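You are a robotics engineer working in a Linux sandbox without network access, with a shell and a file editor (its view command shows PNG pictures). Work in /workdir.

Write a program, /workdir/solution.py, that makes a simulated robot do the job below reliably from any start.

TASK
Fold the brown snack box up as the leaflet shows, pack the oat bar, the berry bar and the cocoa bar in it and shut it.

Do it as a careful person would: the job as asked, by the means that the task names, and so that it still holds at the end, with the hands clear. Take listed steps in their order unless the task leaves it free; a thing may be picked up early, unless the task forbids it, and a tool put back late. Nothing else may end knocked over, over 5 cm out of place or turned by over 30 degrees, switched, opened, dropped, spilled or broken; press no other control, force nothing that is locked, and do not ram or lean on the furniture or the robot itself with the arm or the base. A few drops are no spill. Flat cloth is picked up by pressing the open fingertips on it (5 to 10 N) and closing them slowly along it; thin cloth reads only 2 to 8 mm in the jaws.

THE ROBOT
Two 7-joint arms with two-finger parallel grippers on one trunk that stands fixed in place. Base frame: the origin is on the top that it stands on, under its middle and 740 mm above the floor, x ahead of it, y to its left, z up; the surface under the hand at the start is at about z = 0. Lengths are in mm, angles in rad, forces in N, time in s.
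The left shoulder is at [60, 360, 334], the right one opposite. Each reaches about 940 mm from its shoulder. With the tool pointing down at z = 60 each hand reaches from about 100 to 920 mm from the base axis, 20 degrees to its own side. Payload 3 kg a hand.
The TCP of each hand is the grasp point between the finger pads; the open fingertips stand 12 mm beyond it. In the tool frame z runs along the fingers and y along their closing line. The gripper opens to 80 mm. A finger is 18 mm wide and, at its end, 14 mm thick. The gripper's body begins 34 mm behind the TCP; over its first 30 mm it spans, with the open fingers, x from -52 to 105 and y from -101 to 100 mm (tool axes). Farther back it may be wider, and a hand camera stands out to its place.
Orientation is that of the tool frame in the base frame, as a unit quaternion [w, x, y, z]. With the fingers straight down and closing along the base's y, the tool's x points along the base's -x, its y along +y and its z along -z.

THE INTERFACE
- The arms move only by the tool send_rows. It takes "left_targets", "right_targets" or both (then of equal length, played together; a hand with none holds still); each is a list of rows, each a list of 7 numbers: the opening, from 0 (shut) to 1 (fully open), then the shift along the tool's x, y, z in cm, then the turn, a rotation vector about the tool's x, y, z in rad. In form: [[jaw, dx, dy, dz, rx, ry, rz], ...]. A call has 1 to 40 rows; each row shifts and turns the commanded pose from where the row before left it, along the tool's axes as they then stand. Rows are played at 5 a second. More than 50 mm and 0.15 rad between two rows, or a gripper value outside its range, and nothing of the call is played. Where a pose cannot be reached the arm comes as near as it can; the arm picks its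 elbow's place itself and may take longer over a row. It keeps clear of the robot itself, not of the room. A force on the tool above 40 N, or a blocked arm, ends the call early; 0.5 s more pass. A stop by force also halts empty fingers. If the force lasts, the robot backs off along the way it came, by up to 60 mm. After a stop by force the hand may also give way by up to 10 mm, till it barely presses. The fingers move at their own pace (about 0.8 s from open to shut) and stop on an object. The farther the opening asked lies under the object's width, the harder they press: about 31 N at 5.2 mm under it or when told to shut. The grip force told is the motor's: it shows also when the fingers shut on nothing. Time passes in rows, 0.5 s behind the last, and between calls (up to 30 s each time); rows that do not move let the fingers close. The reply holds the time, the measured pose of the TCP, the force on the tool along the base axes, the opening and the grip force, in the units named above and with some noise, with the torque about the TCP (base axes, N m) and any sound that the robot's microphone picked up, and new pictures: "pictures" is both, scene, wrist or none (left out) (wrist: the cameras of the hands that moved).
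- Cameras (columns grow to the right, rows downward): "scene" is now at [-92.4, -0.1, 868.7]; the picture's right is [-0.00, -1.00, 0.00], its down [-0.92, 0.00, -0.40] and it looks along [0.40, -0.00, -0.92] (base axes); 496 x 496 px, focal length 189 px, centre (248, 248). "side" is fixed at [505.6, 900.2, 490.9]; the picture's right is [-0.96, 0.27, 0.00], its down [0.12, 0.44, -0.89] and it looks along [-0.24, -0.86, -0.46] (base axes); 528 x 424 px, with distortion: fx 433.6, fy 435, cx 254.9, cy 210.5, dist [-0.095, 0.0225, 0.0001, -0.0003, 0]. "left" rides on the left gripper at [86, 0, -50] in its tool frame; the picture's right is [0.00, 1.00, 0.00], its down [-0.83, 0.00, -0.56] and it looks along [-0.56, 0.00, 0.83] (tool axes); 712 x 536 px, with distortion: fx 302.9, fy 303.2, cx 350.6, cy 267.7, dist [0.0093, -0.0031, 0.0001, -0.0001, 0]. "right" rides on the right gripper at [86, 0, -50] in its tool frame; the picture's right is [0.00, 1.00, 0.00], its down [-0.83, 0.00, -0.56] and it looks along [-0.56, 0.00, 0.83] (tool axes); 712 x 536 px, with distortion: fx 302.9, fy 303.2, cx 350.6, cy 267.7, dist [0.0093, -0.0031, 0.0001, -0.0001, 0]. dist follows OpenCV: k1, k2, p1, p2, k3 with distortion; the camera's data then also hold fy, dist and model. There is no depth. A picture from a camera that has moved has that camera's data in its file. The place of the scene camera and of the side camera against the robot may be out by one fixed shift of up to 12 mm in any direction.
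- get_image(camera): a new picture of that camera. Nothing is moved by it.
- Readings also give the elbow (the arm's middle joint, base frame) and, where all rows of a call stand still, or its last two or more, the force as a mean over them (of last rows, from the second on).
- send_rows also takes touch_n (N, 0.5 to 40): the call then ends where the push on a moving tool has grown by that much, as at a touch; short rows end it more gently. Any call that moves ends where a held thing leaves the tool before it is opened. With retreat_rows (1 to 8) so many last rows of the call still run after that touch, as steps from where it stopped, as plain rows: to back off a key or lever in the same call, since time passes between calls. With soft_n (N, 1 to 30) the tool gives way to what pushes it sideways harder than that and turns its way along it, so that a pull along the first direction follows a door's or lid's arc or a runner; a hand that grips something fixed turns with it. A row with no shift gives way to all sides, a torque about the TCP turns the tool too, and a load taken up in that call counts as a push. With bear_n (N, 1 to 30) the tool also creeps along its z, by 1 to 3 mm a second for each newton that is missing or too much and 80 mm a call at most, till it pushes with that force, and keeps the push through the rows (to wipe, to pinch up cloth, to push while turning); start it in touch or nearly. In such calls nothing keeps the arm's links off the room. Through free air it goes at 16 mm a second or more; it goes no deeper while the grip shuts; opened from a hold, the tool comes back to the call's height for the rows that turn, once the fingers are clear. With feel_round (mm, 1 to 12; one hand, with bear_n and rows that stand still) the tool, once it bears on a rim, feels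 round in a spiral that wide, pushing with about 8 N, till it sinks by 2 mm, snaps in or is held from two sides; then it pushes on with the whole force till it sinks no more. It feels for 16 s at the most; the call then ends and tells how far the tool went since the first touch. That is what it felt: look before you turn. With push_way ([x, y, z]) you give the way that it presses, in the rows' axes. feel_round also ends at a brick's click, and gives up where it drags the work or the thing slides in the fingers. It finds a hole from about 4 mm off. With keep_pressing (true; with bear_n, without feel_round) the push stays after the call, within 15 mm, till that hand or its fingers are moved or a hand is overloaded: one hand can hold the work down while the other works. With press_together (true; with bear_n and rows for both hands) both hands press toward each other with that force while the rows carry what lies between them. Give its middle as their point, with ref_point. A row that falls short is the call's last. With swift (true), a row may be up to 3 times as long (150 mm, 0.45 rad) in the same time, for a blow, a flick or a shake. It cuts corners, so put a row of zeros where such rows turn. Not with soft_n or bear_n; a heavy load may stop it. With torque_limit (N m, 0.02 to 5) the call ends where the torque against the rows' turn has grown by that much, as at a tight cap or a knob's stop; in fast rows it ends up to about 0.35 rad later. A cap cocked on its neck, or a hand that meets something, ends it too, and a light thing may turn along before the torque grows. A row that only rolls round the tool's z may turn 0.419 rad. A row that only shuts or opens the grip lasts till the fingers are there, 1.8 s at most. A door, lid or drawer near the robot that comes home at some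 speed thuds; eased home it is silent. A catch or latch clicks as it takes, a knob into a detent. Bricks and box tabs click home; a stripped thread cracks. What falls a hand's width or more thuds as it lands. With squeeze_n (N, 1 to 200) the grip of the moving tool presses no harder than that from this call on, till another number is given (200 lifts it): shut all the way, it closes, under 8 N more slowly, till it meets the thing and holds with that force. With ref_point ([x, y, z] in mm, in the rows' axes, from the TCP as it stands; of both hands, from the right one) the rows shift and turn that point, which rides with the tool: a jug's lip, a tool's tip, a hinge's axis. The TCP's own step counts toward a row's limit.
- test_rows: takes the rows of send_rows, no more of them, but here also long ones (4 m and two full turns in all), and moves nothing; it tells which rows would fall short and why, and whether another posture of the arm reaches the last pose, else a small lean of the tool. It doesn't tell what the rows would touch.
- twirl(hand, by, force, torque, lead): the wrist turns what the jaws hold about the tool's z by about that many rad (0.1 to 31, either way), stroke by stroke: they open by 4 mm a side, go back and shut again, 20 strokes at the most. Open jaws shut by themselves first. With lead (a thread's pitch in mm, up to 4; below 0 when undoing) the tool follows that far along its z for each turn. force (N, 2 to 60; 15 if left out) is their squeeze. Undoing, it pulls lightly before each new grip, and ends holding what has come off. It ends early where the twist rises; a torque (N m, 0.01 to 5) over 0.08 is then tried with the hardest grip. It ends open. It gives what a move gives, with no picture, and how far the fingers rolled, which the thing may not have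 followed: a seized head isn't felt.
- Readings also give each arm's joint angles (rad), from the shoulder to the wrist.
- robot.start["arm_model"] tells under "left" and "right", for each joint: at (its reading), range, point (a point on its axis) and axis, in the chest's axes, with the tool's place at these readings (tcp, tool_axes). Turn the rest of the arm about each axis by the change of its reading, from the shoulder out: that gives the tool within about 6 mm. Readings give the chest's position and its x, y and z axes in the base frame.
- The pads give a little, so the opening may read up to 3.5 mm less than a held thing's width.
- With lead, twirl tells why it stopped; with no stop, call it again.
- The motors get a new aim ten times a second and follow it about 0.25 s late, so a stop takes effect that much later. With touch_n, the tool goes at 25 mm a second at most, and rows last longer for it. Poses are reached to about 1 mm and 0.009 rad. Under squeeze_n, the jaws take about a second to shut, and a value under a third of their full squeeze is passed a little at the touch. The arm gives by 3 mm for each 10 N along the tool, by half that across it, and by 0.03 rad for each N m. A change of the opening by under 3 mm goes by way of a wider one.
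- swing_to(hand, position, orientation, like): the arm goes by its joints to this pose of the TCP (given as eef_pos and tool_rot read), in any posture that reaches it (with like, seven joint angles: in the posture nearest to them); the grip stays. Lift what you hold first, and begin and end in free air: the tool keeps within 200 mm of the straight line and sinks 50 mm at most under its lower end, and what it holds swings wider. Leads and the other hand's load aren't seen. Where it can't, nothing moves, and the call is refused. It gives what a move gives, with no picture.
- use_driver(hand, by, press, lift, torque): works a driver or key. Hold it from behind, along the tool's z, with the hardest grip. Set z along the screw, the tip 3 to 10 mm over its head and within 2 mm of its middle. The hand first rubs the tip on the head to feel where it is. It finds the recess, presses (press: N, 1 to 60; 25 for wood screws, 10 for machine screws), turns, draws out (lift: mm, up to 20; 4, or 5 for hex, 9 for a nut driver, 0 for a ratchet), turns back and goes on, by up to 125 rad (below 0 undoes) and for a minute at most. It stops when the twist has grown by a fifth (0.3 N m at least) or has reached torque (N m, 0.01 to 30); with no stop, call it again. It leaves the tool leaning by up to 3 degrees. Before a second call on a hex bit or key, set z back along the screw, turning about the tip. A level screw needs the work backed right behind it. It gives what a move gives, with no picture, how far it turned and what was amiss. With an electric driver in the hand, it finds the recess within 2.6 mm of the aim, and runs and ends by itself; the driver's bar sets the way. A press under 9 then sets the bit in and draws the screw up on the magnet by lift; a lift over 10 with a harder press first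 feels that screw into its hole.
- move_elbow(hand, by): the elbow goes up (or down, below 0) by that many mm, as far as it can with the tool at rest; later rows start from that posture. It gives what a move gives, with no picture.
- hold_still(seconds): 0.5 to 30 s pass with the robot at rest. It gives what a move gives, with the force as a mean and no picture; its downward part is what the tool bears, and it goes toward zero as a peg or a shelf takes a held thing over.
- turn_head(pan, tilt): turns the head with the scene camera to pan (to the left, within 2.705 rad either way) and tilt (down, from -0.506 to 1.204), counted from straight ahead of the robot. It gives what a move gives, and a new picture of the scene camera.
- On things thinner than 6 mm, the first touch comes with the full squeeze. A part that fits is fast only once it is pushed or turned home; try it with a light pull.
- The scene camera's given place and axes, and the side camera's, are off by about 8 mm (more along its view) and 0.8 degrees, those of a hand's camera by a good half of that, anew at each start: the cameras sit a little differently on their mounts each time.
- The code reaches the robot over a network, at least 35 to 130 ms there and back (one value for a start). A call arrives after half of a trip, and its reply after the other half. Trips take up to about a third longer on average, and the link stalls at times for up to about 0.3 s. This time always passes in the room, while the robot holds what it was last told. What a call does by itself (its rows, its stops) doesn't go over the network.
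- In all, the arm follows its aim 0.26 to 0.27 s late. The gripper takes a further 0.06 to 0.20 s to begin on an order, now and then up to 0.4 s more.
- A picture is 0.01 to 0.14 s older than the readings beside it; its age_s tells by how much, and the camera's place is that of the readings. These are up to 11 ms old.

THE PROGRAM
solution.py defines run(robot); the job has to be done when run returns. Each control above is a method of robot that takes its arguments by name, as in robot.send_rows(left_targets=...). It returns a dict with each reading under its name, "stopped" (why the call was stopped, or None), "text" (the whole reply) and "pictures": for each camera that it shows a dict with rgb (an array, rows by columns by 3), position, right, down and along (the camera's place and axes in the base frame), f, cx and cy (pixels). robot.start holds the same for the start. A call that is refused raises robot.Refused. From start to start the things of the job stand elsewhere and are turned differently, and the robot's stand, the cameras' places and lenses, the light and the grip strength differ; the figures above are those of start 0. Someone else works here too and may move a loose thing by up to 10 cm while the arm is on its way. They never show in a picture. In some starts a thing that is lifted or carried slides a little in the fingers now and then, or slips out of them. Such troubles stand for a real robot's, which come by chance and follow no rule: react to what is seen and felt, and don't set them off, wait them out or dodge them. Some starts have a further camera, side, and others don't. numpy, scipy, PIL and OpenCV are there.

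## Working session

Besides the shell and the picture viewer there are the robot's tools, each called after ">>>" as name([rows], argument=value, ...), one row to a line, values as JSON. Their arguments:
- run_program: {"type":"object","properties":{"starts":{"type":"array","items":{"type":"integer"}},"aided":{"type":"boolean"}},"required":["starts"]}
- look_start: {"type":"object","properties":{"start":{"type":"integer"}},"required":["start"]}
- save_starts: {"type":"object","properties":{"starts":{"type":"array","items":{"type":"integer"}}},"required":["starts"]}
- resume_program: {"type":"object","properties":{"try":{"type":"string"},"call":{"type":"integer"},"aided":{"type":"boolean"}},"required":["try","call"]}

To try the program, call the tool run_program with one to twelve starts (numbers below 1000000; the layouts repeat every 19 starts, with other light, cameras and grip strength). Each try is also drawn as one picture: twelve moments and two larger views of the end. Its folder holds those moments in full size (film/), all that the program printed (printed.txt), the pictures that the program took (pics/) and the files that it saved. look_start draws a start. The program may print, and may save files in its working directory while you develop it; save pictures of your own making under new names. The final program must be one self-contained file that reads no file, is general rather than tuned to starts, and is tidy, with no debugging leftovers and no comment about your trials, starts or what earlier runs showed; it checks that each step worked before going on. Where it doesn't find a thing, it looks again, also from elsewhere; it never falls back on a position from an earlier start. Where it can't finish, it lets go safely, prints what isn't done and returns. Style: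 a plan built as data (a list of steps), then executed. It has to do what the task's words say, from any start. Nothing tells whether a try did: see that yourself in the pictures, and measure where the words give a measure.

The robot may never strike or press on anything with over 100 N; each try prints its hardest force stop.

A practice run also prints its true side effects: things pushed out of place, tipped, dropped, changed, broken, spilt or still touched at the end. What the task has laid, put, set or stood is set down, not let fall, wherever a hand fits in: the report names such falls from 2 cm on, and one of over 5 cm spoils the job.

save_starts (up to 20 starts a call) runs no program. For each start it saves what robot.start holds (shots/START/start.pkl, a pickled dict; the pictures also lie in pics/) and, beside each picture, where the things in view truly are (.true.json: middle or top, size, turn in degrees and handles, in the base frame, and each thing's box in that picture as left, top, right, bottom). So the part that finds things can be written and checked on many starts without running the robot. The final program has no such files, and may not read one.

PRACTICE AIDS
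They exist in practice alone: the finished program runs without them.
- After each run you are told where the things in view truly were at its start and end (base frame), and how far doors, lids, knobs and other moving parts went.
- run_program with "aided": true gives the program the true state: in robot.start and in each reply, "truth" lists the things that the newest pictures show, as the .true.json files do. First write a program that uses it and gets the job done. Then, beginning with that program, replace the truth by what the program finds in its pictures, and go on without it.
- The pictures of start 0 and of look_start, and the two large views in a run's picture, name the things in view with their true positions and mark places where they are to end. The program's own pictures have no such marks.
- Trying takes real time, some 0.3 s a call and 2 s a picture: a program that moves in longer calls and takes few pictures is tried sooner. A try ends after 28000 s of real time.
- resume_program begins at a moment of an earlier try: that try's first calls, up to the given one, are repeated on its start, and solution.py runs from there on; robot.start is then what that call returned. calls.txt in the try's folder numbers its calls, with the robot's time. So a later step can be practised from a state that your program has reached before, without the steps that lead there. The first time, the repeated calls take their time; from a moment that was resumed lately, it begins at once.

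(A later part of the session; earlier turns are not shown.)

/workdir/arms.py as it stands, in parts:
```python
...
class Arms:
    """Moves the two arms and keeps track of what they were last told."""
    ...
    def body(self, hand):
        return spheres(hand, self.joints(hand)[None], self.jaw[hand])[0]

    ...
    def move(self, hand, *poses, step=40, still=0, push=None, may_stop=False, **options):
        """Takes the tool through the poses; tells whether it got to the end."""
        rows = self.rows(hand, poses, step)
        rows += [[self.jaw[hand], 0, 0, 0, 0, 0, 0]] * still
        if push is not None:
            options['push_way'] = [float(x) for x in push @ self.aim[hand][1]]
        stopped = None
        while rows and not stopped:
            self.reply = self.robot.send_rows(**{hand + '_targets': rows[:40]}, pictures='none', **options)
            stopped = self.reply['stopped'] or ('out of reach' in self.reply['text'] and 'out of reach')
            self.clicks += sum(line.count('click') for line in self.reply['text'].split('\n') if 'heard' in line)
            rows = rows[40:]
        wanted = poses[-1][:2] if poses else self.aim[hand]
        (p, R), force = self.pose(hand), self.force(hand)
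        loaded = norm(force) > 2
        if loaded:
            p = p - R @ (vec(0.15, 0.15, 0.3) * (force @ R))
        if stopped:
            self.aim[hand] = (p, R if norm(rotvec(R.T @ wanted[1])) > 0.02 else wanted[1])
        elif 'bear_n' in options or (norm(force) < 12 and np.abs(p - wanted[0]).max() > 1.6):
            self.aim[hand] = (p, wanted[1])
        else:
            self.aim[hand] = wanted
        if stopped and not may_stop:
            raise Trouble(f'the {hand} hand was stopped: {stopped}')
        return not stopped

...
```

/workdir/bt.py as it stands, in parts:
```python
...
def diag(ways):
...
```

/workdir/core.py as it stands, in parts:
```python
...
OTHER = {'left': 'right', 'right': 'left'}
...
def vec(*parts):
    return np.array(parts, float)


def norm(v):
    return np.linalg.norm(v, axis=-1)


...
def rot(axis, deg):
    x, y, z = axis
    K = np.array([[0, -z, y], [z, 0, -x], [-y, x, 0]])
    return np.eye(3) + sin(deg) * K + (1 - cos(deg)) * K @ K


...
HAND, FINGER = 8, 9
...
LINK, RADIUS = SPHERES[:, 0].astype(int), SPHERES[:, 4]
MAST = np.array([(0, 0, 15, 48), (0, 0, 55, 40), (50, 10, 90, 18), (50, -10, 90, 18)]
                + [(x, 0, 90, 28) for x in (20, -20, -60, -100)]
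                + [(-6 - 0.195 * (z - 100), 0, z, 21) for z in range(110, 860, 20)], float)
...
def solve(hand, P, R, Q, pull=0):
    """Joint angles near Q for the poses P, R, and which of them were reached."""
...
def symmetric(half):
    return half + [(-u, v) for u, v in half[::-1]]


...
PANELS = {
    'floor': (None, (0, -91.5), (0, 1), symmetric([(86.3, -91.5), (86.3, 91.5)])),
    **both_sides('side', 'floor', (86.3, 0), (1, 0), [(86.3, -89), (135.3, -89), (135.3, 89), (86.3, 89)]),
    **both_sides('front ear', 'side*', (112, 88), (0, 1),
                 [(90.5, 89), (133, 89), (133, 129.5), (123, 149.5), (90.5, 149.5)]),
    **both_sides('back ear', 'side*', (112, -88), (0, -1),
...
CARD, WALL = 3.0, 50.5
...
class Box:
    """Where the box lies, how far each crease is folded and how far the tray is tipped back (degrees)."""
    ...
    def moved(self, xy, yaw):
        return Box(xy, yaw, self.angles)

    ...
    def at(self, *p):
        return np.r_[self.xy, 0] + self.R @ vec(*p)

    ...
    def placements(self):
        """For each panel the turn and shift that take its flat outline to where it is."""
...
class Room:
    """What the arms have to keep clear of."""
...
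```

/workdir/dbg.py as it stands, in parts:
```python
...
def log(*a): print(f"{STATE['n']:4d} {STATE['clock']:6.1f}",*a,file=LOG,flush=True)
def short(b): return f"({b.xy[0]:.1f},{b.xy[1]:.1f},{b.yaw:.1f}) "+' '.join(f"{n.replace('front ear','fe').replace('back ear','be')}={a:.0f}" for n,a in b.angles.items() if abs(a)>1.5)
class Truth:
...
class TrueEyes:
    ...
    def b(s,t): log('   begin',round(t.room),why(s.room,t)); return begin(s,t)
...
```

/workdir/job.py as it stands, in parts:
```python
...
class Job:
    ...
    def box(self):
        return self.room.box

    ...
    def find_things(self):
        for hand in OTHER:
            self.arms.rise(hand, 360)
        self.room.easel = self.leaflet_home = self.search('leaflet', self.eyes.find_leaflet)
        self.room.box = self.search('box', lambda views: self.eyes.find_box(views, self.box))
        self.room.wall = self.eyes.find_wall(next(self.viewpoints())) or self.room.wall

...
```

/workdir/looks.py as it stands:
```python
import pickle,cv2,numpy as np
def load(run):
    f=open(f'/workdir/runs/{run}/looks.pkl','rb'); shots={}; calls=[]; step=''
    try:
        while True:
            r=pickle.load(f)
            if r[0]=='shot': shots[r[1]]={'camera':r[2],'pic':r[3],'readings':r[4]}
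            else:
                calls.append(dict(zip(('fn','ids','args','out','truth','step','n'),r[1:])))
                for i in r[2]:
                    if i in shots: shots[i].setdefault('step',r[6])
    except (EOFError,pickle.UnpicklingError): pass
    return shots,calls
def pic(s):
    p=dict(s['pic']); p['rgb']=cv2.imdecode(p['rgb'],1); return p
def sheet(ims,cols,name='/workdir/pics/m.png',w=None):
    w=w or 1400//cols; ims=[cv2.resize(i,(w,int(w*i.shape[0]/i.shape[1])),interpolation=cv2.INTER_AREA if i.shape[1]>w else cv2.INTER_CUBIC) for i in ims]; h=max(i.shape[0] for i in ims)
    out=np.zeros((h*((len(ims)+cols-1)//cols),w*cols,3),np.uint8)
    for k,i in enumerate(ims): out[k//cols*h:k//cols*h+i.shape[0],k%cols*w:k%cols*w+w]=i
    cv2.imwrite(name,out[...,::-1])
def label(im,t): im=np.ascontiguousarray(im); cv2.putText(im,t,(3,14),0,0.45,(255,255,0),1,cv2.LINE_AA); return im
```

View /workdir/pics/m.png

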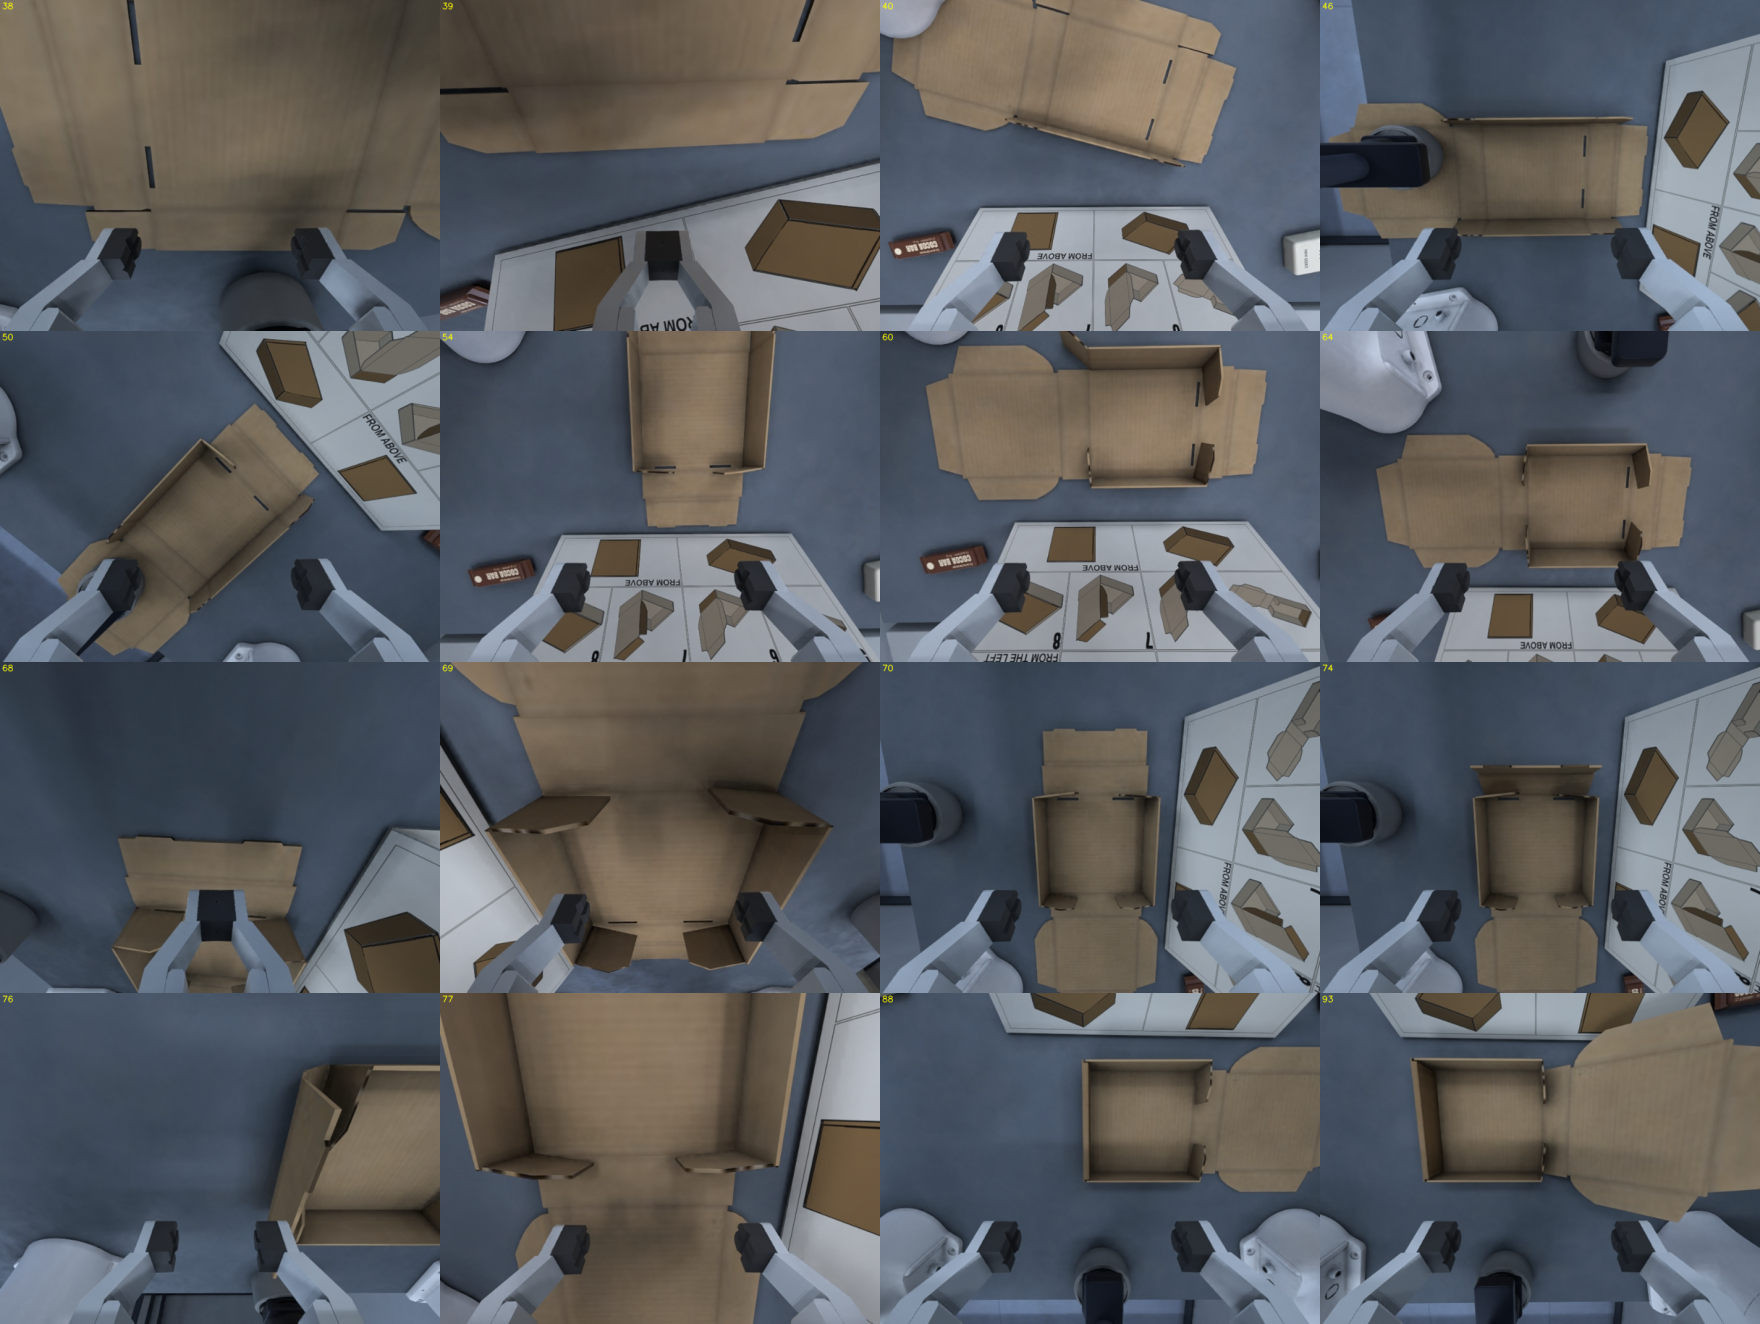

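View /workdir/pics/m2.png

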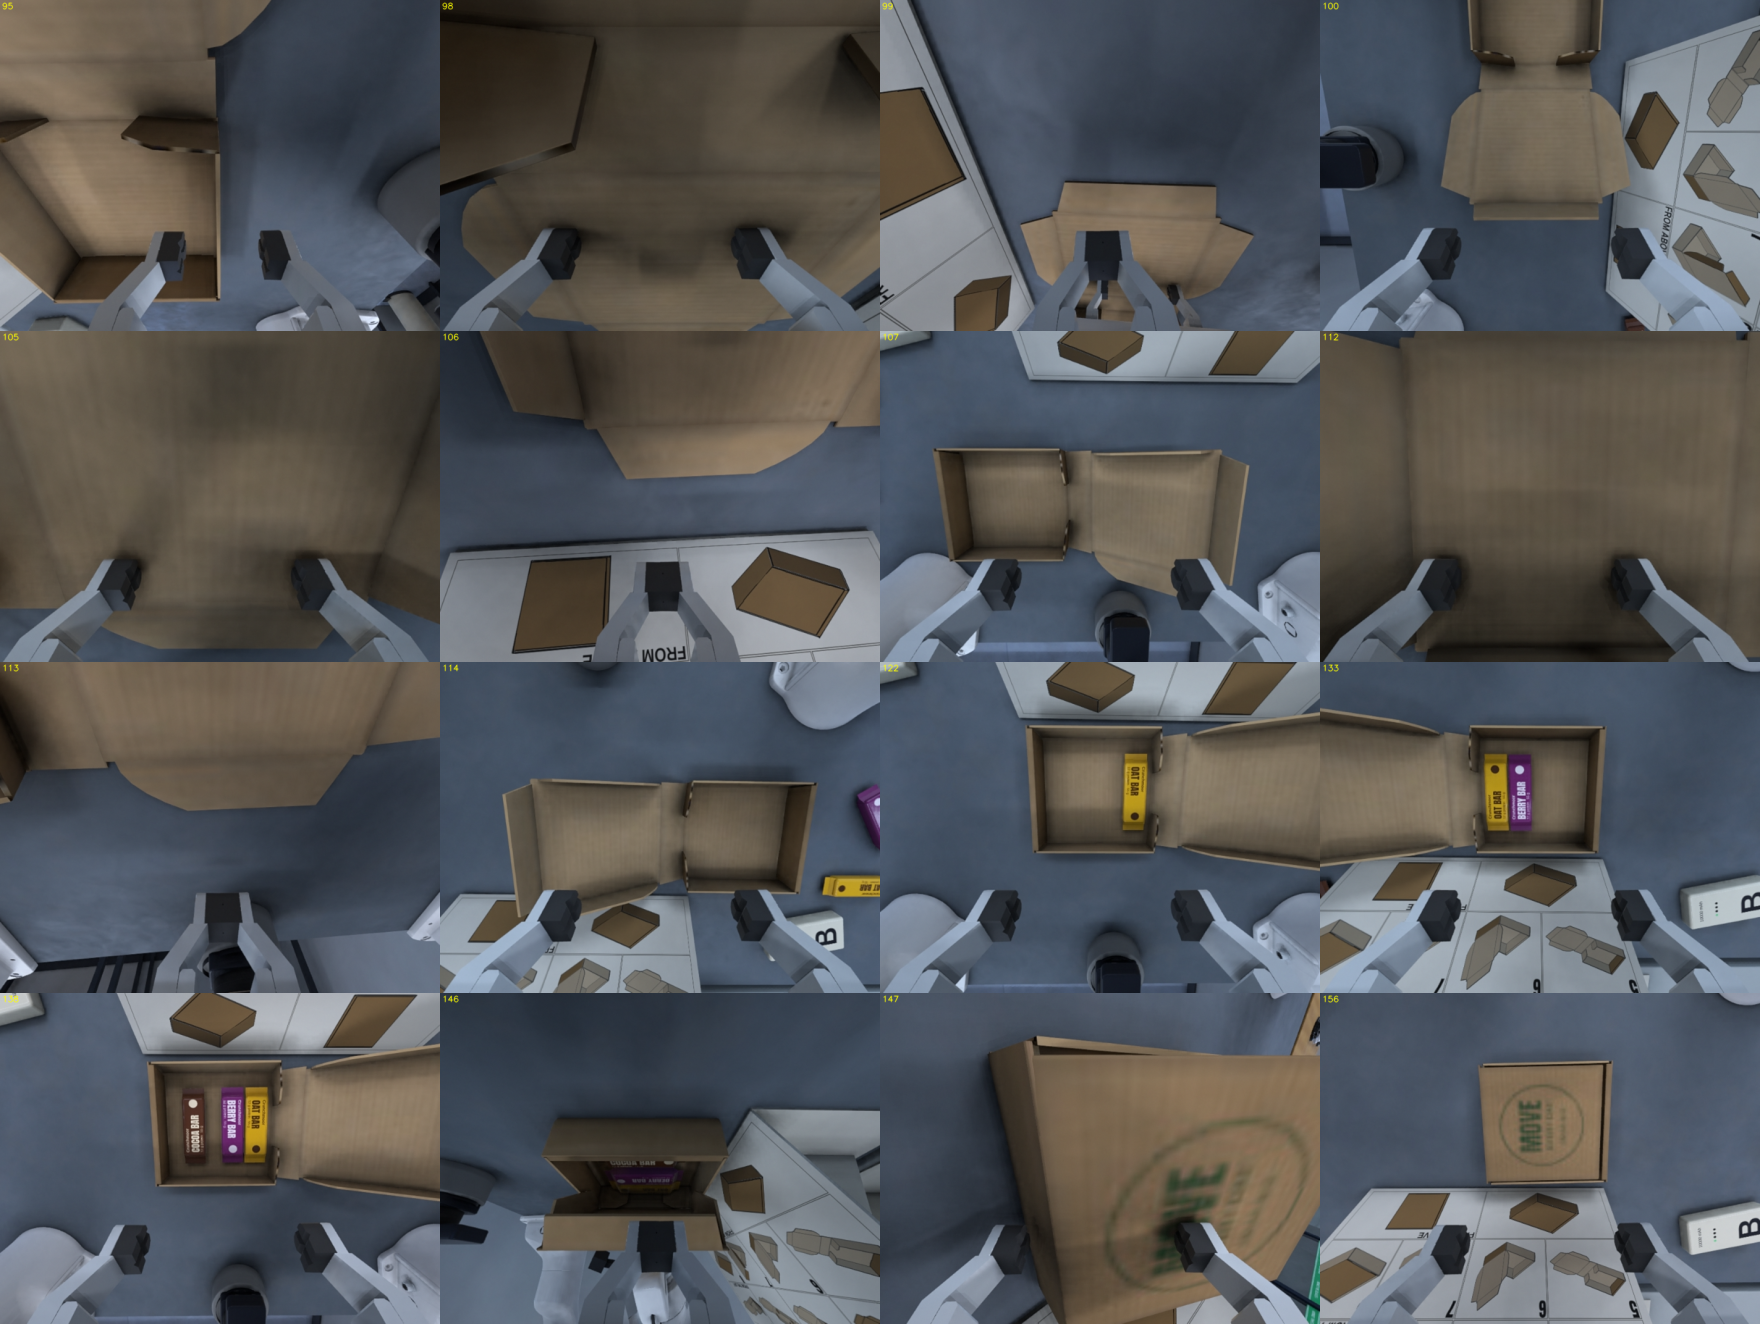

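```bash
cd /workdir && ls -la runs/*/looks.pkl | awk '{print $5/1e6, $9}' | awk '$1>3'; cat > col.py <<'E'
import sys,glob
from looks import *
exec(open('core.py').read())
np.set_printoptions(suppress=True,precision=2,linewidth=200)
def proj(p,P):
    L=(P-p['position'])@np.array([p['right'],p['down'],p['along']]).T; x=L[:,:2]/L[:,2:]; r=(x*x).sum(1,keepdims=True); d=p.get('dist',np.zeros(5))
    return x*(1+d[0]*r+d[1]*r*r)*[p['f'],p.get('fy',p['f'])]+[p['cx'],p['cy']],L[:,2]
def samp(p,P):
    uv,z=proj(p,P); h,w=p['rgb'].shape[:2]; ok=(z>30)&(uv[:,0]>0)&(uv[:,0]<w-1)&(uv[:,1]>0)&(uv[:,1]<(h*.62 if w>600 else h-1))
    if ok.mean()<.6: return None
    c=np.log(p['rgb'][uv[ok,1].astype(int),uv[ok,0].astype(int)]+4.); return np.median(np.c_[c[:,0]-c[:,1],c[:,2]-c[:,1],c.mean(1)],0)
G=np.array(list(product(np.linspace(-1,1,9),np.linspace(-1,1,7),(0,))))
for f in sorted(glob.glob('runs/*/looks.pkl')):
    run=f.split('/')[1]; shots,calls=load(run); c=[c for c in calls if c['fn']=='calibrate']
    if not c: continue
    c=c[0]; b=Box(**c['truth']['box']); acc={}
    for i in c['ids']:
        p=pic(shots[i]); cam=shots[i]['camera']
        S={'card':np.array([b.at(*g) for g in G*(80,80,0)]),'table':np.array([b.at(*g) for g in np.r_[G*(80,15,0)+(0,225,0),G*(10,200,0)+(160,-100,0)]])}
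        for n,(pl,_) in c['truth']['bars'].items(): S[n]=vec(*pl[:2],17)+G*(50,13,0)@rot(Z,pl[3]).T
        for n,P in S.items():
            v=samp(p,P)
            if v is not None: acc.setdefault(cam,{}).setdefault(n,[]).append(v)
    for cam,d in acc.items():
        if 'table' not in d: continue
        t=np.median(d['table'],0); print(run[-7:],cam[0],t,*[f"{n[:3]}{np.median(v,0)-t}" for n,v in d.items() if n!='table'])
E
python3 col.py | sed 's/  */ /g'
```

```text
47.0307 runs/086_start21/looks.pkl
18.6287 runs/086_start35/looks.pkl
47.4615 runs/086_start36/looks.pkl
8.30034 runs/088_start21/looks.pkl
40.3856 runs/090_start23/looks.pkl
32.3514 runs/090_start27/looks.pkl
83.0606 runs/090_start35/looks.pkl
33.6855 runs/090_start36/looks.pkl
4.51153 runs/091_start27/looks.pkl
51.6404 runs/092_start20/looks.pkl
53.813 runs/092_start42/looks.pkl
46.8157 runs/092_start46/looks.pkl
64.9341 runs/092_start54/looks.pkl
3.9573 runs/093_start46/looks.pkl
6.69869 runs/094_start8/looks.pkl
8.62135 runs/095_start8/looks.pkl
9.9734 runs/096_start8/looks.pkl
9.2902 runs/097_start8/looks.pkl
7.37169 runs/098_start8/looks.pkl
10.9247 runs/099_start8/looks.pkl
64.1306 runs/100_start22/looks.pkl
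66.0778 runs/100_start24/looks.pkl
109.813 runs/100_start25/looks.pkl
68.9787 runs/100_start26/looks.pkl
69.0918 runs/100_start38/looks.pkl
start21 l [-0.12 0.14 4.48] car[ 0.26 -0.35 0.14] oat[ 0.35 -1.45 0.01] ber[ 0.71 0.49 -0.11]
start21 r [-0.12 0.15 4.61] car[ 0.25 -0.34 0.21] coc[ 0.38 -0.26 -0.3 ]
start21 s [-0.12 0.14 4.49] car[ 0.26 -0.35 0.15] oat[ 0.35 -1.27 0.02] ber[ 0.48 0.3 -0.03] coc[ 0.34 -0.25 -0.36]
start35 l [-0.13 0.14 4.7 ] car[ 0.26 -0.35 0.21] oat[ 0.34 -1.34 0.12] ber[0.52 0.34 0.13]
start35 r [-0.16 0.19 4.37] car[ 0.27 -0.36 0.36] coc[ 0.2 -0.13 0.6 ]
start35 s [-0.11 0.16 4.52] car[ 0.26 -0.35 0.22] oat[ 0.28 -0.77 0.22] ber[0.44 0.26 0.24] coc[ 0.3 -0.11 -0.34]
start36 l [-0.12 0.2 4.29] car[ 0.25 -0.34 0.15] coc[ 0.45 -0.24 -0.36] oat[ 0.35 -1.15 0.28] ber[0.74 0.53 0.06]
start36 r [-0.1 0.17 4.42] car[ 0.24 -0.33 0.07] coc[ 0.35 -0.24 -0.24]
start36 s [-0.08 0.14 4.24] car[ 0.25 -0.35 0.16] oat[ 0.32 -0.94 0.23] ber[0.42 0.22 0.22] coc[ 0.3 -0.25 -0.34]
start23 l [-0.11 0.1 4.25] car[ 0.26 -0.36 0.06] oat[ 0.34 -1.24 0.28] ber[ 0.74 0.53 -0.06]
start23 r [-0.08 0.07 4.39] car[ 0.25 -0.35 0.22] coc[ 0.33 -0.22 -0.27]
start23 s [-0.08 0.08 4.43] car[ 0.25 -0.34 0.11] oat[ 0.29 -0.97 0.1 ] ber[ 0.37 0.22 -0.2 ] coc[ 0.35 -0.22 -0.56]
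start27 l [-0.17 0.17 4.38] car[ 0.26 -0.35 0.21] oat[ 0.34 -1.12 0.3 ] ber[ 0.84 0.62 -0.08]
start27 s [-0.16 0.18 4.49] car[ 0.26 -0.35 0.16] oat[ 0.33 -0.94 0.28] ber[0.26 0.04 0.65] coc[ 0.25 -0.22 -0.24]
start35 l [-0.13 0.14 4.7 ] car[ 0.26 -0.35 0.2 ] oat[ 0.34 -1.36 0.14] ber[0.56 0.36 0.08]
start35 r [-0.16 0.18 4.3 ] car[ 0.28 -0.37 0.4 ] coc[ 0.2 -0.13 0.65]
start35 s [-0.11 0.16 4.52] car[ 0.26 -0.35 0.23] oat[ 0.29 -0.78 0.22] ber[0.44 0.26 0.24] coc[ 0.3 -0.11 -0.34]
start36 l [-0.12 0.2 4.31] car[ 0.25 -0.34 0.13] coc[ 0.44 -0.24 -0.36] oat[ 0.35 -1.19 0.25] ber[0.74 0.54 0.03]
start36 r [-0.1 0.18 4.42] car[ 0.24 -0.33 0.07] coc[ 0.39 -0.23 -0.33]
start36 s [-0.08 0.14 4.24] car[ 0.25 -0.35 0.16] oat[ 0.32 -0.92 0.23] ber[0.41 0.21 0.22] coc[ 0.3 -0.25 -0.34]
start20 l [-0.07 0.11 5.04] car[ 0.21 -0.31 -0.48] oat[ 0.3 -1.13 -0.29] ber[ 0.38 0.28 -0.18]
start20 s [-0.09 0.12 4.55] car[ 0.23 -0.33 0.1 ] oat[ 0.05 -0.06 0.81] ber[0.42 0.29 0.01] coc[ 0.26 -0.22 -0.2 ]
start42 l [-0.13 0.1 4.48] car[ 0.26 -0.35 0.07] oat[ 0.34 -1.16 0.19] ber[ 0.51 0.33 -0.04]
start42 r [-0.2 0.2 4.47] car[ 0.26 -0.35 0.08] coc[ 0.35 -0.24 -0.36]
start42 s [-0.17 0.17 4.46] car[ 0.26 -0.35 0.16] oat[ 0.33 -1.22 0.12] ber[ 0.29 0.15 -0.04] coc[ 0.32 -0.24 -0.37]
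start46 l [-0.14 0.17 4.39] car[ 0.26 -0.35 0.08] oat[ 0.34 -1.03 0.29] ber[ 0.51 0.31 -0.02]
start46 s [-0.15 0.16 4.32] car[ 0.26 -0.36 0.2 ] oat[ 0.32 -0.95 0.22] ber[ 0.1 -0.07 0.74] coc[ 0.35 -0.23 -0.6 ]
start54 l [-0.1 0.08 4.43] car[ 0.25 -0.34 0.08] oat[ 0.34 -1.2 0.15] ber[0.68 0.47 0.2 ]
start54 r [-0.08 0.08 4.5 ] car[ 0.27 -0.36 0.22] coc[ 0.14 -0.07 0.43]
start54 s [-0.12 0.07 4.36] car[ 0.26 -0.35 0.16] oat[ 0.33 -1.12 0.28] ber[0.34 0.18 0.38] coc[ 0.29 -0.18 -0.17]
start22 l [-0.17 0.19 4.44] car[ 0.27 -0.36 0.25] oat[ 0.36 -1.37 0.2 ] ber[0.73 0.48 0. ]
start22 s [-0.1 0.14 4.43] car[ 0.27 -0.36 0.31] oat[ 0.3 -0.74 0.37] ber[ 0.09 -0.08 0.78] coc[ 0.26 -0.23 -0.14]
start24 l [-0.12 0.17 4.42] car[ 0.26 -0.35 0.27] oat[ 0.35 -1.12 0.23] ber[0.48 0.27 0.33]
start24 s [-0.1 0.15 4.3 ] car[ 0.27 -0.36 0.25] oat[ 0.33 -0.94 0.29] ber[0.46 0.28 0.01] coc[ 0.24 -0.22 -0.13]
start25 l [-0.15 0.16 4.46] car[ 0.26 -0.35 0.18] oat[ 0.35 -1.47 0.08] ber[ 0.45 0.27 -0.08]
start25 s [-0.16 0.17 4.31] car[ 0.27 -0.36 0.25] oat[ 0.33 -0.95 -0.13] ber[ 0.5 0.29 -0.17] coc[ 0.22 -0.2 -0.16]
start26 l [-0.14 0.17 4.27] car[ 0.26 -0.36 0.13] oat[ 0.36 -1.24 0.12] ber[0.6 0.38 0.2 ]
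start26 s [-0.09 0.14 4.34] car[ 0.26 -0.35 0.14] oat[ 0.31 -0.82 0.04] ber[0.45 0.29 0.1 ] coc[ 0.01 -0. -0.11]
start38 l [-0.16 0.17 4.61] car[ 0.26 -0.34 0.19] oat[ 0.35 -1.25 0.22] ber[0.3 0.12 0.53]
start38 r [-0.13 0.16 4.41] car[ 0.26 -0.35 0.21] coc[ 0.26 -0.22 -0.28]
start38 s [-0.16 0.17 4.59] car[ 0.26 -0.35 0.13] oat[ 0.32 -1.06 0.01] ber[ 0.32 0.12 -0.08] coc[ 0.21 -0.21 -0.13]
```

```bash
cd /workdir && cat > eyes.py <<'E'


# ---------------------------------------------------------------- seeing

class Shape:
    """A flat convex piece with a thickness; points along its rim and the planes that bound it."""

    def __init__(self, outline, thickness, spacing=6):
        corners = np.c_[outline, np.zeros(len(outline))]
        sides = np.roll(corners, -1, 0) - corners
        counts = np.round(norm(sides) / spacing).astype(int)
        outward = np.cross(sides, Z) / norm(sides)[:, None]
        self.rim = np.vstack([corner + side * (np.arange(n)[:, None] + 0.5) / max(n, 1)
                              for corner, side, n in zip(corners, sides, counts)])
        self.outward, self.thickness = np.repeat(outward, counts, 0), thickness
        self.normals, self.levels = np.vstack([outward, Z, -Z]), np.r_[(outward * corners).sum(1), thickness, 0]


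def rectangle(size):
    return symmetric([(size[0] / 2, -size[1] / 2), (size[0] / 2, size[1] / 2)])


PANEL_SHAPES = {name: Shape(panel[3], CARD) for name, panel in PANELS.items()}
# Colours as log(red/green), log(blue/green), less the same for the table.
CARD_COLOUR = vec(0.26, -0.35)
Edges = namedtuple('Edges', 'piece local across distance weight free shift contrast')


def box_pieces(box):
    return [(PANEL_SHAPES[name], R, t) for name, (R, t) in box.placements().items()]


def first_hit(pieces, origin, rays):
    """How far each ray gets before it meets a piece."""
    normals = np.vstack([shape.normals @ R.T for shape, R, _ in pieces])
    levels = np.hstack([shape.levels + shape.normals @ ((t - origin) @ R) for shape, R, t in pieces])
    starts = np.cumsum([0] + [len(shape.levels) for shape, _, _ in pieces[:-1]])
    slopes = np.float32(normals @ rays.T) + np.float32(1e-12)
    depths = np.float32(levels)[:, None] / slopes
    enter = np.maximum.reduceat(np.where(slopes < 0, depths, 0), starts)
    leave = np.minimum.reduceat(np.where(slopes > 0, depths, np.inf), starts)
    return np.where(enter < leave, enter, np.inf).min(0)


class View:
    """One picture, with the place of its camera and the parts of the robot that were in its way."""

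    def __init__(self, eyes, camera, picture, robot):
        self.eyes, self.camera, self.picture = eyes, camera, picture
        logs = np.log(cv2.GaussianBlur(np.float32(picture['rgb']), (0, 0), 0.7) + 4)
        self.chroma, self.shade = logs[..., ::2] - logs[..., 1:2], logs.mean(2)
        self.focal, self.centre = vec(picture['f'], picture.get('fy', picture['f'])), vec(picture['cx'], picture['cy'])
        self.bend = picture.get('dist', (0, 0))[:2]
        origin, axes = self.pose()
        height, width = self.shade.shape
        rays = (np.dstack(np.meshgrid(np.arange(4, width + 4, 8), np.arange(4, height + 4, 8))) - self.centre) / self.focal
        rays = np.dstack([rays / self.distortion(rays), np.ones(rays.shape[:2])])
        centres, radii = (robot[:, :3] - origin) @ axes, robot[:, 3]
        along = rays @ centres.T / norm(rays)[..., None]
        met = (along > 0) & (norm(centres) ** 2 - along ** 2 < radii ** 2) & (norm(centres) > radii + 5)
        self.robot = np.float32(np.where(met, along - radii, 1e4).min(2))
        self.signals = {}

    def pose(self, offset=None):
        offset = self.eyes.offsets[self.camera] if offset is None else offset
        axes = np.array([self.picture[name] for name in ('right', 'down', 'along')]).T
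        return self.picture['position'] + axes @ offset[:3], axes @ cv2.Rodrigues(np.radians(offset[3:]))[0]

    def distortion(self, flat):
        square = np.minimum(flat[..., :1] ** 2 + flat[..., 1:] ** 2, 3)
        return 1 + square * (self.bend[0] + square * self.bend[1])

    def project(self, points):
        """Pixels of the points, and whether they are in plain sight."""
        origin, axes = self.pose()
        local = (points - origin) @ axes
        flat = local[..., :2] / np.maximum(local[..., 2:], 1)
        pixels = np.float32(flat * self.distortion(flat) * self.focal + self.centre)
        inside = (local[..., 2] > 15) & (pixels > 3).all(-1) & (pixels < vec(*self.shade.shape[::-1]) - 4).all(-1)
        cells = np.where(inside[..., None], pixels / 8, 0).astype(int)
        return pixels, inside & (self.robot[cells[..., 1], cells[..., 0]] > norm(local))

    def signal(self, name):
        """A picture that reads 1 on things of this kind and about 0 around them."""
        if name not in self.signals:
            colour = self.chroma - self.eyes.table_colour(self)
            self.signals[name] = np.float32(np.minimum(colour @ CARD_COLOUR / (CARD_COLOUR @ CARD_COLOUR), 1.2))
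        return self.signals[name]

    def edges(self, pieces, signal, reach):
        """The rim points in sight, and for each the strongest edge within that many mm across it."""
        origin, _ = self.pose()
        piece = np.hstack([np.full(len(shape.rim), k) for k, (shape, _, _) in enumerate(pieces)])
        local, outward = (np.vstack([getattr(shape, part) for shape, _, _ in pieces]) for part in ('rim', 'outward'))
        R, t, thickness = (np.array(part)[piece] for part in zip(*[(R, t, shape.thickness) for shape, R, t in pieces]))
        outward = (R @ outward[..., None])[..., 0]
        rays = (R @ local[..., None])[..., 0] + t - origin
        across = np.cross(np.cross(R[:, :, 2], outward), rays)
        lift = thickness * ((across * outward).sum(1) * (across * R[:, :, 2]).sum(1) > 0)
        local, rays = local + lift[:, None] * Z, rays + lift[:, None] * R[:, :, 2]
        across = np.cross(np.cross(R[:, :, 2], outward), rays)
        across *= np.sign((across * (outward + R[:, :, 2] * np.where(lift > 0, 1, -1)[:, None])).sum(1))[:, None]
        distance = norm(rays)
        weight = norm(across) / distance
        across /= np.maximum(norm(across), 1e-6)[:, None]
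        (pixels, seen), grain = self.project(origin + rays), distance / self.focal[0]
        piece, local, rays, across, distance, weight, pixels, grain = (
            part[seen] for part in (piece, local, rays, across, distance, weight, pixels, grain))
        beyond = np.min([first_hit(pieces, origin, (rays + across * out[:, None]) / distance[:, None])
                         for out in (0.5 + 0.5 * grain, 1.5 + 2.5 * grain)], 0)
        keep = beyond > distance + 6
        piece, local, rays, across, distance, weight, pixels, grain, free = (
            part[keep] for part in (piece, local, rays, across, distance, weight, pixels, grain, np.isinf(beyond)))
        if not keep.any():
            return Edges(piece, local, across, distance, weight, free, distance, distance)
        per_mm = self.project(origin + rays + across)[0] - pixels
        shifts = np.maximum(reach, 1.5 * grain)[:, None] * np.linspace(-1, 1, 21)
        half = np.maximum(np.maximum(1.7 * grain, 0.8), reach / 10)[:, None]
        spots = [np.float32(pixels[:, None] + (shifts + s * half)[..., None] * per_mm[:, None]) for s in (-1, 1)]
        colour, shade = (np.subtract(*[cv2.remap(image, at, None, cv2.INTER_LINEAR, borderMode=cv2.BORDER_REPLICATE) for at in spots])
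                         for image in (self.signal(signal), self.shade))
        contrast = np.where(free[:, None], colour / 0.5, np.abs(shade) / 0.25)
        best = np.argmax(contrast * (1 - 0.25 * np.linspace(-1, 1, 21) ** 2), 1)
        rows = np.arange(len(best))
        return Edges(piece, local, across, distance, weight * np.where(free, 1, 0.4), free, shifts[rows, best],
                     np.clip(contrast[rows, best], 0, 1))


def adjust(views, model, spread, signal, reaches, cameras=()):
    """Least squares on the edges: the changes of the model's figures, followed by those of the cameras."""
    count, known = len(spread), {camera: views[0].eyes.offsets[camera] for camera in cameras}
    spread = np.r_[spread, [size for camera in cameras for size in MOUNTING[camera]]]
    change = np.zeros(len(spread))
    for reach in reaches:
        pieces = [model(change[:count] + 0.1 * step) for step in np.eye(count + 1, count, -1)]
        R, t = (np.array([[piece[i] for piece in variant] for variant in pieces]) for i in (1, 2))
        A, b = np.diag(spread ** -2.0), -change / spread ** 2
        for view in views:
            found = view.edges(pieces[0], signal, reach)
            points = (R[:, found.piece] @ found.local[..., None])[..., 0] + t[:, found.piece]
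            J = np.zeros((len(found.piece), len(spread)))
            J[:, :count] = ((points[1:] - points[0]) * found.across).sum(2).T / 0.1
            if view.camera in cameras:
                (origin, axes), k = view.pose(), count + 6 * cameras.index(view.camera)
                J[:, k:k + 6] = -np.c_[found.across @ axes, np.radians(np.cross(points[0] - origin, found.across) @ axes)]
            noise = np.hypot(0.7, 0.7 * found.distance / view.focal[0])
            weight = (0.3 * found.weight * np.clip(2 * found.contrast - 0.5, 0, 1) / noise ** 2
                      / (1 + (found.shift / np.maximum(0.4 * reach, noise)) ** 2))
            A, b = A + J.T @ (weight[:, None] * J), b + J.T @ (weight * found.shift)
        change += np.linalg.solve(A, b)
        for k, camera in enumerate(cameras):
            views[0].eyes.offsets[camera] = known[camera] + change[count + 6 * k:count + 6 * k + 6]
    return change[:count]


MOUNTING = {'left': (5, 5, 6, 0.5, 0.5, 0.5), 'right': (5, 5, 6, 0.5, 0.5, 0.5), 'scene': (8, 8, 12, 0.9, 0.9, 0.9)}
LINKAGE = np.array([(0, s * y, z, r) for s in (1, -1) for y, z, r in ((8, 3, 14), (10, -10, 14), (16, -22, 13), (20, -32, 14))], float)
TABLE_SPOTS = np.array(list(product(range(100, 590, 15), range(-600, 500, 15), (0,))), float)


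class Eyes:
    def __init__(self, arms):
        self.arms, self.table = arms, {}
        self.offsets = {camera: np.zeros(6) for camera in MOUNTING}

    def view(self, camera, picture):
        robot = [MAST + (0, 0, 0, 6)]
        for hand in OTHER:
            (p, R), fingers = self.arms.pose(hand), LINKAGE.copy()
            fingers[:, 1] += np.sign(fingers[:, 1]) * self.arms.width(hand) / 2
            robot += [np.c_[self.arms.body(hand), RADIUS + 8][LINK < (HAND if hand == camera else FINGER)],
                      np.c_[p + fingers[:, :3] @ R.T, fingers[:, 3]]]
        return View(self, camera, picture, np.vstack(robot))

    def take(self, *cameras):
        return [self.view(camera, self.arms.robot.get_image(camera=camera)['pictures'][camera]) for camera in cameras]

    def table_colour(self, view):
        if view.camera not in self.table:
            pixels, seen = view.project(TABLE_SPOTS)
            column, row = pixels[seen].astype(int).T
            colours = np.c_[view.chroma[row, column], view.shade[row, column] / 6]
            alike = norm(colours[:, None] - colours[::5]) < 0.05
            bluish = colours[::5, 1] - colours[::5, 0] > np.percentile(colours[:, 1] - colours[:, 0], 75) - 0.1
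            self.table[view.camera] = np.median(colours[alike[:, np.argmax(alike.sum(0) * bluish)], :2], 0)
        return self.table[view.camera]
E
cat > ev.py <<'E'
import sys,glob,time
from looks import *
exec(''.join(open('/workdir/'+f).read() for f in('core.py','arms.py','ways.py','eyes.py')))
np.set_printoptions(suppress=True,precision=2,linewidth=200)
RUNS='100_start22 100_start24 100_start25 100_start26 100_start38 092_start20 092_start42 092_start46 092_start54 090_start23 090_start27 090_start35 090_start36 086_start21'.split()
def short(b): return f"({b.xy[0]:.1f},{b.xy[1]:.1f},{b.yaw:.1f}) "+' '.join(f"{n.replace('front ear','fe').replace('back ear','be')}={a:.0f}" for n,a in b.angles.items() if abs(a)>1.5)
class Rec:
    def __init__(s,run):
        s.run=run; s.shots,s.calls=load(run); s.arms=Arms.__new__(Arms); s.arms.room=Room(); s.eyes=Eyes(s.arms)
        c=s.first('find_leaflet'); [s.eyes.table_colour(v) for v in s.views(c['ids'])]
    def first(s,fn): return next(c for c in s.calls if c['fn']==fn)
    def view(s,i):
        sh=s.shots[i]; s.arms.reply=sh['readings']; s.arms.jaw={h:s.arms.width(h)/80 for h in OTHER}; v=s.eyes.view(sh['camera'],pic(sh)); v.id=i; return v
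    def views(s,ids): return [s.view(i) for i in ids]
def draw(v,pieces,signal='card',reach=3,z=2,mask=True):
    im=cv2.resize(v.picture['rgb'],None,fx=z,fy=z,interpolation=cv2.INTER_CUBIC)
    if mask:
        m=cv2.resize(np.uint8(v.robot<3000),None,fx=8*z,fy=8*z,interpolation=cv2.INTER_NEAREST)[:im.shape[0],:im.shape[1]]; cv2.drawContours(im,cv2.findContours(m,1,2)[0],-1,(0,200,255),1)
    if pieces:
        e=v.edges(pieces,signal,reach); R,t=(np.array([p[i] for p in pieces])[e.piece] for i in(1,2)); P=(R@e.local[...,None])[...,0]+t
        for px,f,c in zip(v.project(P)[0],e.free,e.contrast): cv2.circle(im,tuple(np.int32((px+.5)*z-.5)),max(1,z-0),((0,255,0) if c>.5 else (255,0,0)) if f else ((255,255,0) if c>.5 else (255,0,255)),-1)
    return label(im,str(getattr(v,'id','')))
E
python3 - <<'E'
from ev import *
for run in RUNS:
    r=Rec(run); c=r.first('calibrate'); V=r.views(c['ids']); b=Box(**c['truth']['box']); t=time.time()
    d=adjust(V,lambda d:box_pieces(b.moved(b.xy+d[:2],b.yaw+d[2])),(20,20,5),'card',(16,12,8,5,3,2,2),('left','right','scene'))
    b2=b.moved(b.xy+d[:2],b.yaw+d[2]); E=[v.edges(box_pieces(b2),'card',2) for v in V]
    print(run,d,*r.eyes.offsets.values(),round(np.hstack([e.contrast for e in E]).mean(),2),round(np.hstack([e.shift for e in E[:8]]).std(),2),round(time.time()-t,1),V[0].bend,round(V[0].focal[0]))
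    if run=='100_start22': sheet([draw(v,box_pieces(b2),z=1) for v in V[:9]],3,w=600)
E
```

```text
100_start22 [ 0.5  -0.03  0.31] [-0.89 -0.03  0.69 -0.02  0.53 -0.22] [-0.11 -3.   -4.42 -0.11 -0.44  0.49] [-5.87  1.01 17.53  0.44 -0.68  0.52] 0.99 0.49 1.1 [ 0.01 -0.  ] 303
100_start24 [-0.98 -0.37 -0.06] [ 2.18  7.77  2.8   0.44  0.53 -0.32] [ 1.58 -1.51  2.26 -0.45 -0.39  0.27] [-1.75  0.48  3.84 -0.05 -0.39  0.1 ] 0.99 0.44 0.7 [ 0.01 -0.  ] 303
100_start25 [-0.45  0.3   0.07] [-1.59  1.37 -2.18 -0.31 -0.15  0.05] [ 1.69 -2.62 -8.02 -0.39 -0.02 -0.23] [ 4.59  0.1  -6.62  0.06  0.79 -0.26] 0.99 0.55 0.8 [ 0.01 -0.  ] 303
100_start26 [ 0.01  0.46 -0.32] [ 1.94  3.18  3.32  0.09 -0.14  0.14] [ 6.67 -3.18 -2.33 -0.07 -0.13 -0.26] [ 2.88 -2.17 -7.69  0.48  0.6  -0.03] 0.98 0.55 0.6 [ 0.01 -0.  ] 303
100_start38 [-0.46 -0.03 -0.06] [ 1.69  3.86  0.88 -0.01 -0.02 -0.49] [-2.41  5.31 -6.97 -0.19 -0.22  0.44] [ 3.52 -0.97  2.9   0.34  0.56 -0.3 ] 0.98 0.61 0.7 [ 0.01 -0.  ] 303
092_start20 [-0.44 -0.68  0.32] [ 0.62  0.28 -0.06 -0.35  0.24 -0.61] [ 3.42  5.54  5.49  0.03 -0.13  0.04] [ 1.49 -0.85 -9.09  0.19  0.05 -0.68] 0.99 0.55 0.7 [ 0.01 -0.  ] 303
092_start42 [ 0.2  -0.38 -0.4 ] [-2.35  1.18  3.93 -0.44 -0.23  0.35] [ 3.84  3.44  2.73 -0.42 -0.39  0.1 ] [-2.8   0.11  3.76  0.08 -0.39  0.48] 0.99 0.65 0.8 [ 0.01 -0.  ] 303
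092_start46 [ 0.72 -0.17  0.41] [ 0.34  3.36  3.48 -0.59 -0.1  -0.29] [ 5.25 -4.11  8.06 -0.38  0.23  0.25] [-0.5   2.75  1.94 -0.16 -0.38  0.36] 0.99 0.48 1.0 [ 0.01 -0.  ] 303
092_start54 [-1.23 -0.41 -0.55] [-5.09 -2.97 -4.06 -0.11 -0.06 -0.12] [-2.74  1.15  4.25  0.24 -0.32  0.4 ] [ 0.09  0.73 15.66 -0.13  0.38  0.02] 0.99 0.49 0.8 [ 0.01 -0.  ] 303
090_start23 [-1.23  0.   -0.25] [-0.26  3.42  1.78  0.22  0.11  0.19] [-1.73 -4.79 -8.45 -0.13 -0.54  0.37] [ 1.3   4.23 -0.89 -0.78  0.72  0.11] 0.99 0.7 0.7 [ 0.01 -0.  ] 303
090_start27 [0.56 0.89 0.38] [-2.55 -4.79 -3.83 -0.33  0.37 -0.15] [ 2.82 -1.07 -2.63 -0.22 -0.42 -0.26] [ 1.3  -0.43 -8.57  0.31  0.39 -0.1 ] 0.99 0.5 1.3 [ 0.01 -0.  ] 303
090_start35 [-0.85  1.84 -0.48] [-0.35 -2.56  5.72 -0.03  0.15  0.29] [-0.88 -2.62  0.22 -0.67  0.6  -0.23] [-3.7   1.58 15.05 -0.48 -0.15 -0.15] 0.99 0.65 1.0 [ 0.01 -0.  ] 303
090_start36 [ 0.08 -1.06  0.17] [ 1.89  2.71 -2.09  0.46  0.26 -0.43] [-0.13 -0.57 -8.27 -0.48  0.07 -0.24] [ 0.28  2.86  1.44 -0.51 -0.24 -0.08] 0.92 1.04 0.8 [ 0.01 -0.  ] 303
086_start21 [-0.64 -0.58 -0.1 ] [ 4.66  0.3  -0.2   0.01 -0.37  0.67] [  0.83   0.69 -19.07  -0.17   0.07  -0.26] [ 0.84  0.35 -2.23  0.05  0.06  0.3 ] 0.98 0.71 0.9 [ 0.01 -0.  ] 303
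```

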